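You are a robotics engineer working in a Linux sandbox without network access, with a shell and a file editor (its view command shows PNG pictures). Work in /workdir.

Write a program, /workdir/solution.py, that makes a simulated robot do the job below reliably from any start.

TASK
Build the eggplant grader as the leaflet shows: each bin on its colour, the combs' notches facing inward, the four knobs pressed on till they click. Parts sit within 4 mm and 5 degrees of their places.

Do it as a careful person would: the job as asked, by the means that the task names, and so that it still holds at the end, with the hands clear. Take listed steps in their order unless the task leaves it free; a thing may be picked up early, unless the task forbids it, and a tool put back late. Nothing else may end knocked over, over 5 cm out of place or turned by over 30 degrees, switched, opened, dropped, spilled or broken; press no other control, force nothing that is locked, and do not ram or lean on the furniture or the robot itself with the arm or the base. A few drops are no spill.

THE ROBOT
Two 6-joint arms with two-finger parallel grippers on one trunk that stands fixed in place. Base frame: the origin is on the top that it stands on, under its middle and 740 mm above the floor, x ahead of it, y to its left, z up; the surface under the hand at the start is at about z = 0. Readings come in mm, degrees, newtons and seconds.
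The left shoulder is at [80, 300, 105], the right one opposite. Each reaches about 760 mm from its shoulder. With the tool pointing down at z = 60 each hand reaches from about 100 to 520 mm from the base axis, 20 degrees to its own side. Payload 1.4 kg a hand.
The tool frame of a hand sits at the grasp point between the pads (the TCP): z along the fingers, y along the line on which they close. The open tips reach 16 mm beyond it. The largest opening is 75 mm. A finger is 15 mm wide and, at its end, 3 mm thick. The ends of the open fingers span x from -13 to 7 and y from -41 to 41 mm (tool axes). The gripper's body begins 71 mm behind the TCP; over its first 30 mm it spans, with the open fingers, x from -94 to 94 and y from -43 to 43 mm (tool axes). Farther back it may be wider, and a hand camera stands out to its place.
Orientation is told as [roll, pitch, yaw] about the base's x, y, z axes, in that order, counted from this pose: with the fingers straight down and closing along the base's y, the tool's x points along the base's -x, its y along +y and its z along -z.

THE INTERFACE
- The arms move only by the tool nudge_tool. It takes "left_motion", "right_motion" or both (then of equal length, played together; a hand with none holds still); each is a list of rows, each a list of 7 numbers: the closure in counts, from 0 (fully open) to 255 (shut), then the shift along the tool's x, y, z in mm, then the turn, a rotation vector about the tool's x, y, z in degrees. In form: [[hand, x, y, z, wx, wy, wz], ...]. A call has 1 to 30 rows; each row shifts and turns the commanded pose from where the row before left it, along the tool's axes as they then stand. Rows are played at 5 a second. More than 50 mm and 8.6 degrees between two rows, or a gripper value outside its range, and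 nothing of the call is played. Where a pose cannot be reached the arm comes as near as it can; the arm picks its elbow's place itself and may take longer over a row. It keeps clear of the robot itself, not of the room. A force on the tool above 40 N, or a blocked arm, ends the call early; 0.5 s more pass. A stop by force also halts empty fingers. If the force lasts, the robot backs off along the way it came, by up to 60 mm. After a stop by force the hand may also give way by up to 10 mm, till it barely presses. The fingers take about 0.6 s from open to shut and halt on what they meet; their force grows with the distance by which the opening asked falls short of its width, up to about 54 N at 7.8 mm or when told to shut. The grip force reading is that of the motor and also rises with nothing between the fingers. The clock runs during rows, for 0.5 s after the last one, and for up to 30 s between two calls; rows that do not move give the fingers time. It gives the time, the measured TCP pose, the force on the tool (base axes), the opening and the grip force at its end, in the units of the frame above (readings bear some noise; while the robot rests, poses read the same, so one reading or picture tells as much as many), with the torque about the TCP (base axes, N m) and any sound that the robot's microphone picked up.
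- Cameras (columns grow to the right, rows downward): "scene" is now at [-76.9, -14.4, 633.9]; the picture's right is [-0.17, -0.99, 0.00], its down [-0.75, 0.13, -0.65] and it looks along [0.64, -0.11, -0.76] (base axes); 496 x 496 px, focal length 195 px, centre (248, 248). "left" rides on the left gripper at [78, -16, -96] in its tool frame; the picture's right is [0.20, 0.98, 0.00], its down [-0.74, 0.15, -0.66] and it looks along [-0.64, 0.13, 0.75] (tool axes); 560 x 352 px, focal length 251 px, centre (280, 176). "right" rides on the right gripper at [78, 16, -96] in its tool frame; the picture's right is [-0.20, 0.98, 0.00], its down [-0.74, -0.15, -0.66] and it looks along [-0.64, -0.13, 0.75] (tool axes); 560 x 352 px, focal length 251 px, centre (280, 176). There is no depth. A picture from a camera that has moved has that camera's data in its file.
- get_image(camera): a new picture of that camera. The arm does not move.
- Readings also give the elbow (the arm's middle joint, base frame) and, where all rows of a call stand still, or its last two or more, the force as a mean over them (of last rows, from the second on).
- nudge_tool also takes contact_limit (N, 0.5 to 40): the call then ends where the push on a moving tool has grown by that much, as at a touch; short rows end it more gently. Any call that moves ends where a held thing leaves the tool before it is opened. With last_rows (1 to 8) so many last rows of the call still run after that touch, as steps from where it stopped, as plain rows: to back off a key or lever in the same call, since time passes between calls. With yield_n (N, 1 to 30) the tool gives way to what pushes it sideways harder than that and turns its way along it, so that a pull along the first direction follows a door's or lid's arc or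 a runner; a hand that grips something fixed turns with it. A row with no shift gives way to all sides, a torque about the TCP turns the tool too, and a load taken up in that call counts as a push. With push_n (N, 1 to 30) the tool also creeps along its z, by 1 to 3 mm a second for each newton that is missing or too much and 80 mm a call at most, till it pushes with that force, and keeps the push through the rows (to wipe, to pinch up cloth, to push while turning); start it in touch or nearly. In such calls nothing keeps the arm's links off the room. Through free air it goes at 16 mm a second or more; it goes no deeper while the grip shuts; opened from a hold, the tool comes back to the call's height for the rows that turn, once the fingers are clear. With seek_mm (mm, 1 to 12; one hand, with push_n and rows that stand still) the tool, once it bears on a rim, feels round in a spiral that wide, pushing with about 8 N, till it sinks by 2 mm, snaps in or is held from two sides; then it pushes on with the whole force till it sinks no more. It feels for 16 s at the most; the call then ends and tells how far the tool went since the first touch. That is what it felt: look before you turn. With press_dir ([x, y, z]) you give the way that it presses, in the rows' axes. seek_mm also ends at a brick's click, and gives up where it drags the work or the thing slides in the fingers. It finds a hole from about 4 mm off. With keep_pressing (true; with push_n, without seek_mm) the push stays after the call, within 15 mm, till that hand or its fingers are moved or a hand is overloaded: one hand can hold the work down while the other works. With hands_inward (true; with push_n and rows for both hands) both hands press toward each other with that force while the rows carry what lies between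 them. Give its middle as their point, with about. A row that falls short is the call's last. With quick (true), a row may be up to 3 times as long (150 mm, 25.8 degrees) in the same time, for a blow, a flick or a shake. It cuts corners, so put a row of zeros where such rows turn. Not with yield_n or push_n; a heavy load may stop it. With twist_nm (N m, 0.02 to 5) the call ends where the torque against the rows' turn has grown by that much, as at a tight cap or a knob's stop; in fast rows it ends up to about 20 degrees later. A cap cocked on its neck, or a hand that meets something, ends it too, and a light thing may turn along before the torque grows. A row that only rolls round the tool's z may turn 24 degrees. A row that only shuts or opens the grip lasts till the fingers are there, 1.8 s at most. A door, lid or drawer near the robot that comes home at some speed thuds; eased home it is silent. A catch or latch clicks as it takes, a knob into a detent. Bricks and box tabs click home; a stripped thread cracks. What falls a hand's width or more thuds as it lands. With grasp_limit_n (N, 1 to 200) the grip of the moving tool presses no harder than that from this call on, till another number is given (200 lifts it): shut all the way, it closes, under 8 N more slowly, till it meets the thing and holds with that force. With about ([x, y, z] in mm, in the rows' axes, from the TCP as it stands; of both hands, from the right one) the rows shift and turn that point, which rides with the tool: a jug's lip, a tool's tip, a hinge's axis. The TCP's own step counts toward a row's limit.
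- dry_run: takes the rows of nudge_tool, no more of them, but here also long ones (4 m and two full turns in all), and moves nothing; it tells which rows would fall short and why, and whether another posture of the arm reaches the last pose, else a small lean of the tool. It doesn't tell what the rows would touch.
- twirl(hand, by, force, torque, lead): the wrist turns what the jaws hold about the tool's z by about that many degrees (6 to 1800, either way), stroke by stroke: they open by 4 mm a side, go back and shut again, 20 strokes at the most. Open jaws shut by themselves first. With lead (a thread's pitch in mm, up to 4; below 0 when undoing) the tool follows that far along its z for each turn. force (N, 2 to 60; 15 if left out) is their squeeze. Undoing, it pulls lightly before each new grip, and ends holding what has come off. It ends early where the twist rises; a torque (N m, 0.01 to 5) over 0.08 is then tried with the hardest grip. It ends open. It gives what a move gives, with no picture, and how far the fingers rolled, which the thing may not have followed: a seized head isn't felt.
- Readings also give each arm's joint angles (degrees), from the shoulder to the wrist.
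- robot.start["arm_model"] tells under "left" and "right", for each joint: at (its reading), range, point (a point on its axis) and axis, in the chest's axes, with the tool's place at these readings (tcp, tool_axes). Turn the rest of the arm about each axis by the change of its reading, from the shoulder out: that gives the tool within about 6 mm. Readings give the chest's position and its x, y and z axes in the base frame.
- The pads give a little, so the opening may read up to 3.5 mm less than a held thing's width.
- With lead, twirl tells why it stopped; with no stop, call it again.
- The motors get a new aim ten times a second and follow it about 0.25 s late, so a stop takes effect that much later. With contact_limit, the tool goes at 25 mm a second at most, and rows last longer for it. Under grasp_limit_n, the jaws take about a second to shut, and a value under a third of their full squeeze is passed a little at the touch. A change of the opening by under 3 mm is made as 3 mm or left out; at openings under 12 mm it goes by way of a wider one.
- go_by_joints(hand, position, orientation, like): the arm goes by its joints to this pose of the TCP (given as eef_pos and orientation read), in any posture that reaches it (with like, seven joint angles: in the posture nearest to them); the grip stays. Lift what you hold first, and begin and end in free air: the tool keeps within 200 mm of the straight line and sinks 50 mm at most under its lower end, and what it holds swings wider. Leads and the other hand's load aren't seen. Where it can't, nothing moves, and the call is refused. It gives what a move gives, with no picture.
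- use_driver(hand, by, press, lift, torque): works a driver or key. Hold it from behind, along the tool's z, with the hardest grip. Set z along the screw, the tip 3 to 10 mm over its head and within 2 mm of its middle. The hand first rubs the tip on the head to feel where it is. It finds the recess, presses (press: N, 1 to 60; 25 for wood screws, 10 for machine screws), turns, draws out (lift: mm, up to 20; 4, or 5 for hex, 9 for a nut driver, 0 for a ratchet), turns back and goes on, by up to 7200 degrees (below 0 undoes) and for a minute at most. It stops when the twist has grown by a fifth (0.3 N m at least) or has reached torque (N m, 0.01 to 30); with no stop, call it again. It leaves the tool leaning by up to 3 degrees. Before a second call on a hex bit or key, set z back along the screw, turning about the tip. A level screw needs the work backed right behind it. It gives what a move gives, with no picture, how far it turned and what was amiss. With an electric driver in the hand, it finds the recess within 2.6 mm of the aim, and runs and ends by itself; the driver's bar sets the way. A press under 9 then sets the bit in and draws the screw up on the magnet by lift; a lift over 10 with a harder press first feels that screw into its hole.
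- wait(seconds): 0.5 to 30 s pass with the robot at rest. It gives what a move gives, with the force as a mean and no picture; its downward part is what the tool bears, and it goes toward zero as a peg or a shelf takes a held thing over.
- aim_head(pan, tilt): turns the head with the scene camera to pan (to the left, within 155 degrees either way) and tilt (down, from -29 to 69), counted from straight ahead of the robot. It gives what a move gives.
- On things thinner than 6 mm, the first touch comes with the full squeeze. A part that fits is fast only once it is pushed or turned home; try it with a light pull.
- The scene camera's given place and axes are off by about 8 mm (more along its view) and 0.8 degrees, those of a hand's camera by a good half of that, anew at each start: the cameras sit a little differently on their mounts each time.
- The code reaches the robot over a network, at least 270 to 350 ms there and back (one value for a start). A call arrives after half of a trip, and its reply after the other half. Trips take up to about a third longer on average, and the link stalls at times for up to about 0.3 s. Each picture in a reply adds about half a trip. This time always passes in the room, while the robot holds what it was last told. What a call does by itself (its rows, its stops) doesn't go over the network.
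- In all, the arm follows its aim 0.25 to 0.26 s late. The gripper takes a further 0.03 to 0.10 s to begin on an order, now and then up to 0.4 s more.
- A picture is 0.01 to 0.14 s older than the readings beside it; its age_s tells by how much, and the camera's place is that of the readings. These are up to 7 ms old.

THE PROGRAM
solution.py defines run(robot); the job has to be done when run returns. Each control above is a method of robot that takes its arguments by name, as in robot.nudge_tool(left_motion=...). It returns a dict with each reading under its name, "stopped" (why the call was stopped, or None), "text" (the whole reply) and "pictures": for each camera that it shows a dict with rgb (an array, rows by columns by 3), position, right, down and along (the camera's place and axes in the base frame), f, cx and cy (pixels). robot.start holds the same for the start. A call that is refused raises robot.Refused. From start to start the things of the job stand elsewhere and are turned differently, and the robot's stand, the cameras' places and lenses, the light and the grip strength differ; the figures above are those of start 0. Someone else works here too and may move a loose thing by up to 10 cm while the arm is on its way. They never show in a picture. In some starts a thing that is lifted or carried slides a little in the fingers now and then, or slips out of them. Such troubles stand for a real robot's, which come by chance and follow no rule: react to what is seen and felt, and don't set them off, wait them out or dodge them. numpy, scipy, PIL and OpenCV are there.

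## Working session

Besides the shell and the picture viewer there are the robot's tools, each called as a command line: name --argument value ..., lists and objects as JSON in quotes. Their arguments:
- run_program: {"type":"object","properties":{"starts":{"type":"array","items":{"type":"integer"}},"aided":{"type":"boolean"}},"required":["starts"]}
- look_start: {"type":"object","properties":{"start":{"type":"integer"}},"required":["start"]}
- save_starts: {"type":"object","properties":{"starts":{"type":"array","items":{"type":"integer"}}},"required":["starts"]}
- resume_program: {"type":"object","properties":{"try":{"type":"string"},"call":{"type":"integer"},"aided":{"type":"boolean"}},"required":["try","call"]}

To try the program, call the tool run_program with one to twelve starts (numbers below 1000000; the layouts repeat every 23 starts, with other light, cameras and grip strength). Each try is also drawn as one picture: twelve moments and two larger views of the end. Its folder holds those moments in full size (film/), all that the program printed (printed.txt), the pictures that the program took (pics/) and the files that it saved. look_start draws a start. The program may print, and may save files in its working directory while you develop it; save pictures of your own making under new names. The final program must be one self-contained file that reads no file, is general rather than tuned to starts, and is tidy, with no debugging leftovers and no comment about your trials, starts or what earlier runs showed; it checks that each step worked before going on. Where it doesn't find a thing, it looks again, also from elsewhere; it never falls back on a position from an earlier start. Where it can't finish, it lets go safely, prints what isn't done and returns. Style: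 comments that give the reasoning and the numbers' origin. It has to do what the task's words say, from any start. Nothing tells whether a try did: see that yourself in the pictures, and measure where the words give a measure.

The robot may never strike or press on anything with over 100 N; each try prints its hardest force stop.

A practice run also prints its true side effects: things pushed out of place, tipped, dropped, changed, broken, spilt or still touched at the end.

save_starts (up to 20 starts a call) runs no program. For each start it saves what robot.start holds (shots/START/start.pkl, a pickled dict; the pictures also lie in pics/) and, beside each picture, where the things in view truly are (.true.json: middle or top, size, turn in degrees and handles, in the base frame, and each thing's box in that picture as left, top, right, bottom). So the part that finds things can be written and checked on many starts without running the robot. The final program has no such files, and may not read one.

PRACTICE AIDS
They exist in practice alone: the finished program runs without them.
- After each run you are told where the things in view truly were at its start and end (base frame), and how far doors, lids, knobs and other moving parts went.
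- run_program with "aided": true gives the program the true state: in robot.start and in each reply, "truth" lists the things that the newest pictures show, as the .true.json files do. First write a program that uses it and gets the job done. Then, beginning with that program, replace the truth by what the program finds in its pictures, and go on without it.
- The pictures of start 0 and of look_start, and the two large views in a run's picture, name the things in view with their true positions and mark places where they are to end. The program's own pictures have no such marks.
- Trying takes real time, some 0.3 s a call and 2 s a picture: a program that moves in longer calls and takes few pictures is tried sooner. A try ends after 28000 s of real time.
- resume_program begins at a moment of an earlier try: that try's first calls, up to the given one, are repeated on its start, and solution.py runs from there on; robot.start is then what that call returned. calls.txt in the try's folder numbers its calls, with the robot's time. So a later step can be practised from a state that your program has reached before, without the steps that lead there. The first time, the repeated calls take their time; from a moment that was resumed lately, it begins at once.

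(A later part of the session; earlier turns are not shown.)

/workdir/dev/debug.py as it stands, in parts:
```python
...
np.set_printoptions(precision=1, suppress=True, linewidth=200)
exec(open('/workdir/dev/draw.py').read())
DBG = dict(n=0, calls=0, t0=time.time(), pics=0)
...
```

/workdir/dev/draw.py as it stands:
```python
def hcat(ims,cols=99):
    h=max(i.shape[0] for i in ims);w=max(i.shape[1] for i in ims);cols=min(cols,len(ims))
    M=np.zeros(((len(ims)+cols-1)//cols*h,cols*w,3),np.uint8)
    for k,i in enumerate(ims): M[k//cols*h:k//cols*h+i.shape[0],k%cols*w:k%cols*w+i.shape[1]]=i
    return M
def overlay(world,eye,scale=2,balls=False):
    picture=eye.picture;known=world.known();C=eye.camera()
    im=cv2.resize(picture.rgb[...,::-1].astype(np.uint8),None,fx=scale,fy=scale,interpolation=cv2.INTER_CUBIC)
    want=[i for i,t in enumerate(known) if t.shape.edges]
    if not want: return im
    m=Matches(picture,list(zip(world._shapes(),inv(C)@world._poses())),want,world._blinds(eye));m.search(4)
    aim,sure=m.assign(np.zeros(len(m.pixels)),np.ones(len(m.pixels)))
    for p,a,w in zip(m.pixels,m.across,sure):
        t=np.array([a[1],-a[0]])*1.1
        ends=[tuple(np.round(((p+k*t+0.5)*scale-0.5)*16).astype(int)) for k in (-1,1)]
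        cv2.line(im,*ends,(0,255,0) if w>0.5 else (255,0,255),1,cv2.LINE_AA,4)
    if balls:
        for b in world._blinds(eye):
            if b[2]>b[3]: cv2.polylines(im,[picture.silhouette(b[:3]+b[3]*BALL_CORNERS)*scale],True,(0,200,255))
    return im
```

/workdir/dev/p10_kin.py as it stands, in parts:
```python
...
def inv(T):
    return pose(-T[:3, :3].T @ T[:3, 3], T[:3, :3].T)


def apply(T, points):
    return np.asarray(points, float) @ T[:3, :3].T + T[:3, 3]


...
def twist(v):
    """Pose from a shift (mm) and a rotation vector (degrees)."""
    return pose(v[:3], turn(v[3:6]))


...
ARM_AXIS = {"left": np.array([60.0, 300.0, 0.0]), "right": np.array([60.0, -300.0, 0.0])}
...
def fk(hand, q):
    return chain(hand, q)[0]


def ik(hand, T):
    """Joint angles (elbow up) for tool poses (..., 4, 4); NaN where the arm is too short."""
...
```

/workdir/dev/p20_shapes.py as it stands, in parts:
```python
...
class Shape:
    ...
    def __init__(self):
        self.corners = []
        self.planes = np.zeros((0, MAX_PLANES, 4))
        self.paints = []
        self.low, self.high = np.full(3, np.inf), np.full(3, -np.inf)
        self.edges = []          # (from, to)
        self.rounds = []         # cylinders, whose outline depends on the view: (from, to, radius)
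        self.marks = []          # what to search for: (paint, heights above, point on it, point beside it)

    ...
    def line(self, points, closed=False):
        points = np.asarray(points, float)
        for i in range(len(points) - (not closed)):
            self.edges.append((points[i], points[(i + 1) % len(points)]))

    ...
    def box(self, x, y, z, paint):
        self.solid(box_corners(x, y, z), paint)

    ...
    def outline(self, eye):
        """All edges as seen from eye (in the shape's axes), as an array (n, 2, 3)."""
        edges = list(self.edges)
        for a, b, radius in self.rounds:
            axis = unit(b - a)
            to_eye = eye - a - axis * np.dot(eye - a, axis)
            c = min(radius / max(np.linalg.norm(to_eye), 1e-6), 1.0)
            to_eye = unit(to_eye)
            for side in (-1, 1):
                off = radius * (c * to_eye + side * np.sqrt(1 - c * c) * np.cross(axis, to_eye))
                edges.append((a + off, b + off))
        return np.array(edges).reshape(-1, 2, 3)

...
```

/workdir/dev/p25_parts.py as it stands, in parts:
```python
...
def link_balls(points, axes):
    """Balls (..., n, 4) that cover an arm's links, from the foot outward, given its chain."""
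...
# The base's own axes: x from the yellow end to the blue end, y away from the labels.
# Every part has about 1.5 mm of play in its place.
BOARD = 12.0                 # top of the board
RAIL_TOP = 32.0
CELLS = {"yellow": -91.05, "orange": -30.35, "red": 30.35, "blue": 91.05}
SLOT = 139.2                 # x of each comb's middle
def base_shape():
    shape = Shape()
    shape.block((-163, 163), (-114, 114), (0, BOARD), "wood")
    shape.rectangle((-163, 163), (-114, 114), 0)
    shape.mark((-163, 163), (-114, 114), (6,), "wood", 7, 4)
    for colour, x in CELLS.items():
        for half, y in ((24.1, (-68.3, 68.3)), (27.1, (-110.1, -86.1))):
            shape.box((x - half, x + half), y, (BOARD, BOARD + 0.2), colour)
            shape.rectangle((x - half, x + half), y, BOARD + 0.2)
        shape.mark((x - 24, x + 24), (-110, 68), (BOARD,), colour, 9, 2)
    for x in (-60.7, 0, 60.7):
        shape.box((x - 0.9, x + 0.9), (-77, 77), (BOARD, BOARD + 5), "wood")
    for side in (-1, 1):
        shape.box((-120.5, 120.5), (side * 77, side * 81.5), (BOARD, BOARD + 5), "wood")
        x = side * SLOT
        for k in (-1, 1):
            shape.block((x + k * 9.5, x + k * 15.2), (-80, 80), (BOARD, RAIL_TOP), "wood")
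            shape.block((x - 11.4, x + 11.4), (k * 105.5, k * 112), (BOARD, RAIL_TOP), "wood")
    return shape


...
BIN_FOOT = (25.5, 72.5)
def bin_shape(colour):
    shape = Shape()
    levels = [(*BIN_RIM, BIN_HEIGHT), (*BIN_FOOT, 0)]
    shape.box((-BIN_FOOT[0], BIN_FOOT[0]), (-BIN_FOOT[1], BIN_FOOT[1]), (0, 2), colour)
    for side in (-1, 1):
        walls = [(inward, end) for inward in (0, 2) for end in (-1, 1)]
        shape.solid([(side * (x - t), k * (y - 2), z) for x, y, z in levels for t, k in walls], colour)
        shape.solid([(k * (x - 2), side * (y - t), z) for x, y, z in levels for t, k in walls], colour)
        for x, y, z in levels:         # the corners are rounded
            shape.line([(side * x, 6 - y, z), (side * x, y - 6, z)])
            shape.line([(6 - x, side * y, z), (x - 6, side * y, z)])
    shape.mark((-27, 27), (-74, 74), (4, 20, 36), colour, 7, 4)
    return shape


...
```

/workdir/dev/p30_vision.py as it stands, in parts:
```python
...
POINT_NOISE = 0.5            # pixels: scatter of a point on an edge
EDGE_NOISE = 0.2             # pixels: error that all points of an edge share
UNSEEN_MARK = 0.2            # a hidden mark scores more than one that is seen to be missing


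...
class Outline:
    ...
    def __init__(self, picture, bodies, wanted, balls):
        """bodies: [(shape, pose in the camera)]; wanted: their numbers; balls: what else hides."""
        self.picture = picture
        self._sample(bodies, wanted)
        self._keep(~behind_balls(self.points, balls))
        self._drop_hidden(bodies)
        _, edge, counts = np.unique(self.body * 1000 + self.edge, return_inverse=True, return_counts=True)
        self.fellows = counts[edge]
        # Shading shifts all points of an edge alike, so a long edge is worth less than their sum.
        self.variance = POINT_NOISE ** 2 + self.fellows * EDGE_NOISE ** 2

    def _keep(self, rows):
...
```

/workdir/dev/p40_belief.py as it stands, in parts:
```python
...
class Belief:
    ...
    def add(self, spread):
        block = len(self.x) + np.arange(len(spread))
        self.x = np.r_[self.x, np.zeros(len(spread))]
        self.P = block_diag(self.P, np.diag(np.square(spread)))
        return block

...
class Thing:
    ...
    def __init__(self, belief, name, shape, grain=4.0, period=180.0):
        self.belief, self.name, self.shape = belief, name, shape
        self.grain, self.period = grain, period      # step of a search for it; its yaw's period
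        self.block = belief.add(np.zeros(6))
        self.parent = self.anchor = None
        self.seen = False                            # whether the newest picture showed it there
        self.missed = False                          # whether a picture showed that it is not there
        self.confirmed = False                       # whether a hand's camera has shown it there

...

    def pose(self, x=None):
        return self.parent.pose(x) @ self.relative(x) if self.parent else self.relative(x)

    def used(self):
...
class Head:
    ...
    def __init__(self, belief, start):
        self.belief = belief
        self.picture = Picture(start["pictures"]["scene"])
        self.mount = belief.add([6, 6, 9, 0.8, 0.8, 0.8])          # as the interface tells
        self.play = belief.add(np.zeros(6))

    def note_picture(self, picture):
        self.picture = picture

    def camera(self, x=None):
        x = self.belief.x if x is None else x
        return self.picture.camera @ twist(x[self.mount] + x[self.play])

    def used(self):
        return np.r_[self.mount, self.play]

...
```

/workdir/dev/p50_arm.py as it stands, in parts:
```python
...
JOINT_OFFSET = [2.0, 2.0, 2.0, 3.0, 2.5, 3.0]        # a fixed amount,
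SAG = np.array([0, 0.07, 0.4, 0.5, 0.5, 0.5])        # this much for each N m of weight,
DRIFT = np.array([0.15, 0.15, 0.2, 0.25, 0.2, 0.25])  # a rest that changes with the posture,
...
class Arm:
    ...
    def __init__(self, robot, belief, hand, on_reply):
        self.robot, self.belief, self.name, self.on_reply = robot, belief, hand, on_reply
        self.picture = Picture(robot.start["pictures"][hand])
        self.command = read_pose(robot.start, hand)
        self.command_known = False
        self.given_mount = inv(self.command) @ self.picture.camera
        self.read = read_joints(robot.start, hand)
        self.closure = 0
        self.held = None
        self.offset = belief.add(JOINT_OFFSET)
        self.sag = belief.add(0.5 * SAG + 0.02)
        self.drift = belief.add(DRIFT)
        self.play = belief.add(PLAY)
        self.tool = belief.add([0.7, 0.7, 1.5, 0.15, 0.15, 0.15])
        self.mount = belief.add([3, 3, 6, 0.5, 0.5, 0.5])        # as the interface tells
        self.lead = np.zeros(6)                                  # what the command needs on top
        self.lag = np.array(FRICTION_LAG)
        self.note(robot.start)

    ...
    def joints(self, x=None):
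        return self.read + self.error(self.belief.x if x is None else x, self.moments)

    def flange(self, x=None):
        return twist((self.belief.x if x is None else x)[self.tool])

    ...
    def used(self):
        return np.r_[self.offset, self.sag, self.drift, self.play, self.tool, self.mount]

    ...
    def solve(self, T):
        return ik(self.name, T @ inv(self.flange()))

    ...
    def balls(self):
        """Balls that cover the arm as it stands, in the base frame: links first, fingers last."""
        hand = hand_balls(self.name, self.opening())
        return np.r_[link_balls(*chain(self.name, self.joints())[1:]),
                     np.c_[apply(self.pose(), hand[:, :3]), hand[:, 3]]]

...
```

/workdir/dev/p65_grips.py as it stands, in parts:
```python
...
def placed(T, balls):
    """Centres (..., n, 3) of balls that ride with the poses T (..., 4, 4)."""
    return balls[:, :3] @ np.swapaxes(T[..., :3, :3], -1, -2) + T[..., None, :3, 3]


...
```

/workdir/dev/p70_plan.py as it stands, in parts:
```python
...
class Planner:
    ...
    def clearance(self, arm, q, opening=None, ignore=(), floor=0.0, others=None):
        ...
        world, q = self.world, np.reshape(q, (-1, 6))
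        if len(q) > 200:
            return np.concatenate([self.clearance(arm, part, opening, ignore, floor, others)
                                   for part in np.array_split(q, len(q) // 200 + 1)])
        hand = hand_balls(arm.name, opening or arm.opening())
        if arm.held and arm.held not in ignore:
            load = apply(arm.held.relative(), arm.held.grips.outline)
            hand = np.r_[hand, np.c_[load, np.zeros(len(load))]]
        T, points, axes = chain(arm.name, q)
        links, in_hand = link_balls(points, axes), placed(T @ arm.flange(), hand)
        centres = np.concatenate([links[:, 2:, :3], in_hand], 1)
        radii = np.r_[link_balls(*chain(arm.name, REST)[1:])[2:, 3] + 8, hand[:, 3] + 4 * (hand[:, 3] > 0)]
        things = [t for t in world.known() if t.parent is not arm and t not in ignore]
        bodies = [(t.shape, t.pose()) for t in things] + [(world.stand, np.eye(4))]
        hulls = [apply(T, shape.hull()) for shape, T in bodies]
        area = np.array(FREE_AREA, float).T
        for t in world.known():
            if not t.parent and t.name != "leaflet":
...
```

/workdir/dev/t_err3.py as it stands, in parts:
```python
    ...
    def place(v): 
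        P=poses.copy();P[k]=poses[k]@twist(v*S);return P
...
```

View /workdir/v/a.png

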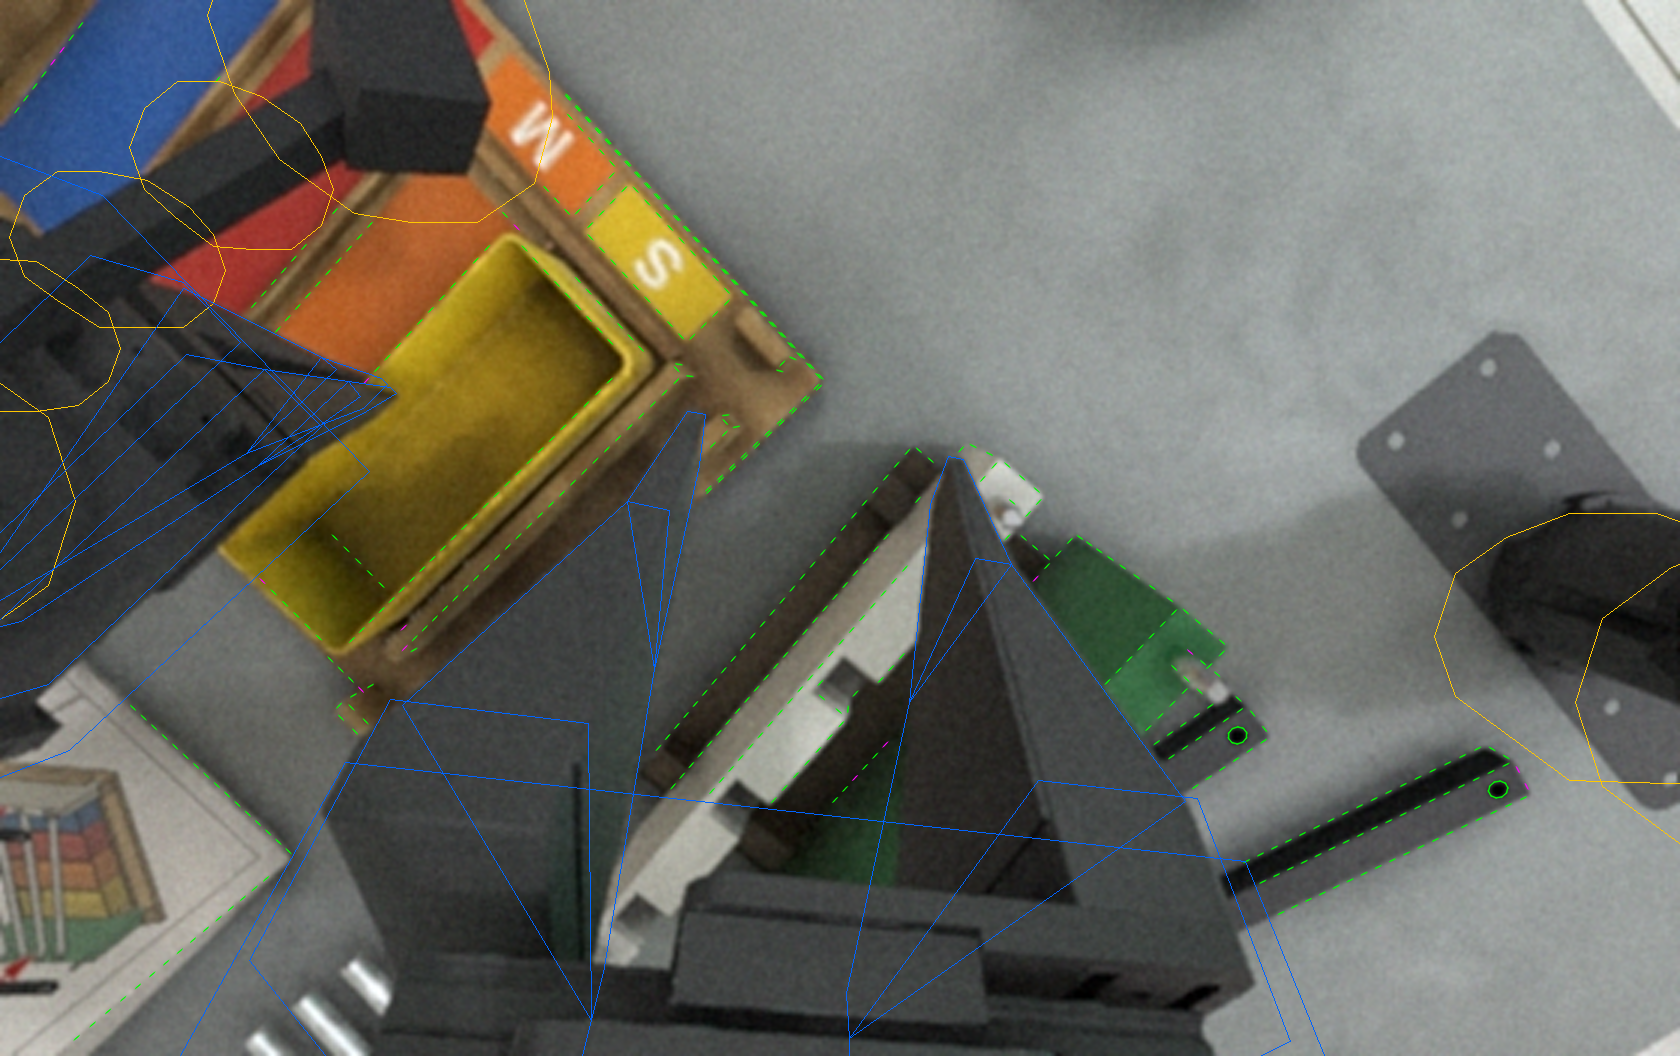

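```bash
cd /workdir; cp -r dev old/dev_ctx3 2>/dev/null
python3 - <<'E'
import re
def sub(f,a,b,n=1):
    s=open(f).read()
    assert s.count(a)>=1,(f,a)
    if n==1: assert s.count(a)==1,(f,a,s.count(a))
    open(f,'w').write(s.replace(a,b))
# ---- parts
f='dev/p25_parts.py'
sub(f,"# Every part has about 1.5 mm of play in its place.","# Every part has 1 mm of play to each side in its place.")
sub(f,"RAIL_TOP = 32.0\n","RIB_HEIGHT = 5.0             # of the ribs around the bins\nRAIL_TOP = 32.0\n")
sub(f,"shape.box((x - 0.9, x + 0.9), (-77, 77), (BOARD, BOARD + 5), \"wood\")","shape.box((x - 1.5, x + 1.5), (-75.3, 75.3), (BOARD, BOARD + RIB_HEIGHT), \"wood\")")
sub(f,"shape.box((-120.5, 120.5), (side * 77, side * 81.5), (BOARD, BOARD + 5), \"wood\")","shape.box((-122, 122), (side * 76.3, side * 82.3), (BOARD, BOARD + RIB_HEIGHT), \"wood\")")
sub(f,"(x + k * 9.5, x + k * 15.2)","(x + k * 9.3, x + k * 15.0)")
sub(f,"(k * 105.5, k * 112)","(k * 105.3, k * 112)")
sub(f,"(-BIN_FOOT[1], BIN_FOOT[1]), (0, 2), colour)","(-BIN_FOOT[1], BIN_FOOT[1]), (0, 4), colour)")
sub(f,"for inward in (0, 2) for end","for inward in (0, 1.3) for end")
sub(f,"""        for x, y, z in levels:         # the corners are rounded
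            shape.line([(side * x, 6 - y, z), (side * x, y - 6, z)])
            shape.line([(6 - x, side * y, z), (x - 6, side * y, z)])
""","""        for x, y, z in levels:         # the corners are rounded
            wall = 1.3 * side * (z > 0)
            shape.rims.append(((side * x, 6 - y, z), (side * x, y - 6, z), (wall, 0, 0)))
            shape.rims.append(((6 - x, side * y, z), (x - 6, side * y, z), (0, wall, 0)))
""")
f='dev/p20_shapes.py'
sub(f,"""        self.rounds = []""","""        self.rims = []           # tops of thin walls, whose far edge stands out: (from, to, wall outward)
        self.rounds = []""")
sub(f,"""        edges = list(self.edges)
""","""        edges = list(self.edges)
        for a, b, wall in np.array(self.rims, float):
            edges.append(np.array([a, b]) - wall * (np.dot(eye - a, wall) > 0))
""")
f='dev/p30_vision.py'
sub(f,"EDGE_NOISE = 0.2             # pixels: error that all points of an edge share\n","EDGE_NOISE = 0.2             # pixels: error that all points of an edge share\nCREASE_NOISE = 0.6           # the same for an edge within one paint, which a chamfer or a glint shifts\n")
sub(f,"        self.variance = POINT_NOISE ** 2 + self.fellows * EDGE_NOISE ** 2\n","        shared = np.where(self.sides[0] == self.sides[1], CREASE_NOISE, EDGE_NOISE)\n        self.variance = POINT_NOISE ** 2 + self.fellows * shared ** 2\n")
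f='dev/p40_belief.py'
sub(f,"""        self.play = belief.add(np.zeros(6))

""","""        self.play = belief.add(np.zeros(6))
        self.trunk = belief.add([6, 6, 0, 0, 0, 2.5])              # the arms' frame is a little off the head's

""")
sub(f,"return self.picture.camera @ twist(x[self.mount] + x[self.play])","return twist(x[self.trunk]) @ self.picture.camera @ twist(x[self.mount] + x[self.play])")
sub(f,"return np.r_[self.mount, self.play]","return np.r_[self.mount, self.play, self.trunk]")
sub(f,"""        self.parent = self.anchor = None
""","""        self.parent = self.anchor = None
        self.give = np.zeros(6)                      # how far it may move at a light touch
""")
f='dev/p50_arm.py'
sub(f,"SAG = np.array([0, 0.07, 0.4, 0.5, 0.5, 0.5])        #","SAG = np.array([0, 0.06, 0.16, 0.15, 0.4, 0.4])      #")
sub(f,"self.sag = belief.add(0.5 * SAG + 0.02)","self.sag = belief.add(0.6 * SAG + 0.03)\n        self.foot = belief.add([4, 4, 5, 0.8, 0.8, 0])")
sub(f,"""    def pose(self, x=None):
        return fk(self.name, self.joints(x)) @ self.flange(x)
""","""    def root(self, x=None):
        axis = pose(ARM_AXIS[self.name])
        return axis @ twist((self.belief.x if x is None else x)[self.foot]) @ inv(axis)

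    def pose(self, x=None):
        return self.root(x) @ fk(self.name, self.joints(x)) @ self.flange(x)

    def chain(self, q):
        \"\"\"As chain(), with all that is known about this arm.\"\"\"
        root, (T, points, axes) = self.root(), chain(self.name, q)
        return root @ T @ self.flange(), apply(root, points), axes @ root[:3, :3].T
""")
sub(f,"return np.r_[self.offset, self.sag, self.drift,","return np.r_[self.offset, self.sag, self.foot, self.drift,")
sub(f,"return ik(self.name, T @ inv(self.flange()))","return ik(self.name, inv(self.root()) @ T @ inv(self.flange()))")
sub(f,"link_balls(*chain(self.name, self.joints())[1:])","link_balls(*self.chain(self.joints())[1:])")
f='dev/p70_plan.py'
sub(f,"""        T, points, axes = chain(arm.name, q)
        links, in_hand = link_balls(points, axes), placed(T @ arm.flange(), hand)""","""        T, points, axes = arm.chain(q)
        links, in_hand = link_balls(points, axes), placed(T, hand)""")
f='dev/draw.py'
sub(f,"if t.shape.edges]","if t.shape.edges or t.shape.rims]")
E
grep -n "fk(\|chain(" dev/p[5-9]*.py
```

```text
dev/p50_arm.py:19:    T, points, axes = chain(hand, q)
dev/p50_arm.py:88:        return self.root(x) @ fk(self.name, self.joints(x)) @ self.flange(x)
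dev/p50_arm.py:90:    def chain(self, q):
dev/p50_arm.py:91:        """As chain(), with all that is known about this arm."""
dev/p50_arm.py:92:        root, (T, points, axes) = self.root(), chain(self.name, q)
dev/p50_arm.py:126:        return np.r_[link_balls(*self.chain(self.joints())[1:]),
dev/p50_arm.py:152:            start, self.command = self.command, fk(self.name, read + self.lead + self.lag * way)
dev/p50_arm.py:222:    T = fk(hand, np.linspace(a, b, 6))
dev/p70_plan.py:32:        T, points, axes = arm.chain(q)
dev/p70_plan.py:35:        radii = np.r_[link_balls(*chain(arm.name, REST)[1:])[2:, 3] + 8, hand[:, 3] + 4 * (hand[:, 3] > 0)]
dev/p70_plan.py:69:        ends = fk(arm.name, [start, goal])[:, :3, 3]
dev/p70_plan.py:73:            far = cdist(fk(arm.name, q)[:, :3, 3], ends)
dev/p80_survey.py:101:                views = sorted(views[:12], key=lambda q: np.linalg.norm((fk(arm.name, q) @ arm.lens())[:2, 3] - point[:2]))
```

```bash
cd /workdir; ls; ls dev; wc -l dev/p*.py; cat build.sh
```

```text
__pycache__
build.sh
dev
mont.py
old
pics
runs
shots
showtruth.py
showtruth2.py
solution.py
start0
v
A3.pkl
debug.py
draw.py
load.py
p10_kin.py
p20_shapes.py
p25_parts.py
p30_vision.py
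p40_belief.py
p50_arm.py
p60_world.py
p65_grips.py
p70_plan.py
p80_survey.py
p85_fitter.py
p90_job.py
see.py
sim.py
t_base.py
t_base2.py
t_col.py
t_dith.py
t_err.py
t_err2.py
t_err3.py
t_err4.py
t_find.py
t_fine.py
t_finger.py
t_grip.py
t_kin0.py
t_kin1.py
t_leaf.py
t_leaf2.py
t_parts.py
t_parts2.py
t_parts3.py
t_parts4.py
t_parts5.py
t_rect.py
t_rib.py
t_room.py
t_show.py
t_sim.py
t_stiff.py
x_all.py
x_arm.py
x_base.py
x_cal.py
x_dither.py
x_fine.py
x_survey.py
   196 dev/p10_kin.py
   168 dev/p20_shapes.py
   242 dev/p25_parts.py
   332 dev/p30_vision.py
   155 dev/p40_belief.py
   223 dev/p50_arm.py
   259 dev/p60_world.py
   135 dev/p65_grips.py
   233 dev/p70_plan.py
   139 dev/p80_survey.py
   137 dev/p85_fitter.py
    79 dev/p90_job.py
  2298 total
#!/bin/bash
# build.sh            -> final solution.py;  build.sh x_name -> with debug layer and that experiment's run()
cd /workdir
if [ -z "$1" ]; then cat dev/p[0-9]*.py > solution.py; else cat dev/p[0-9]*.py dev/debug.py dev/$1.py > solution.py; fi
python3 -m py_compile solution.py && wc -l solution.py
```

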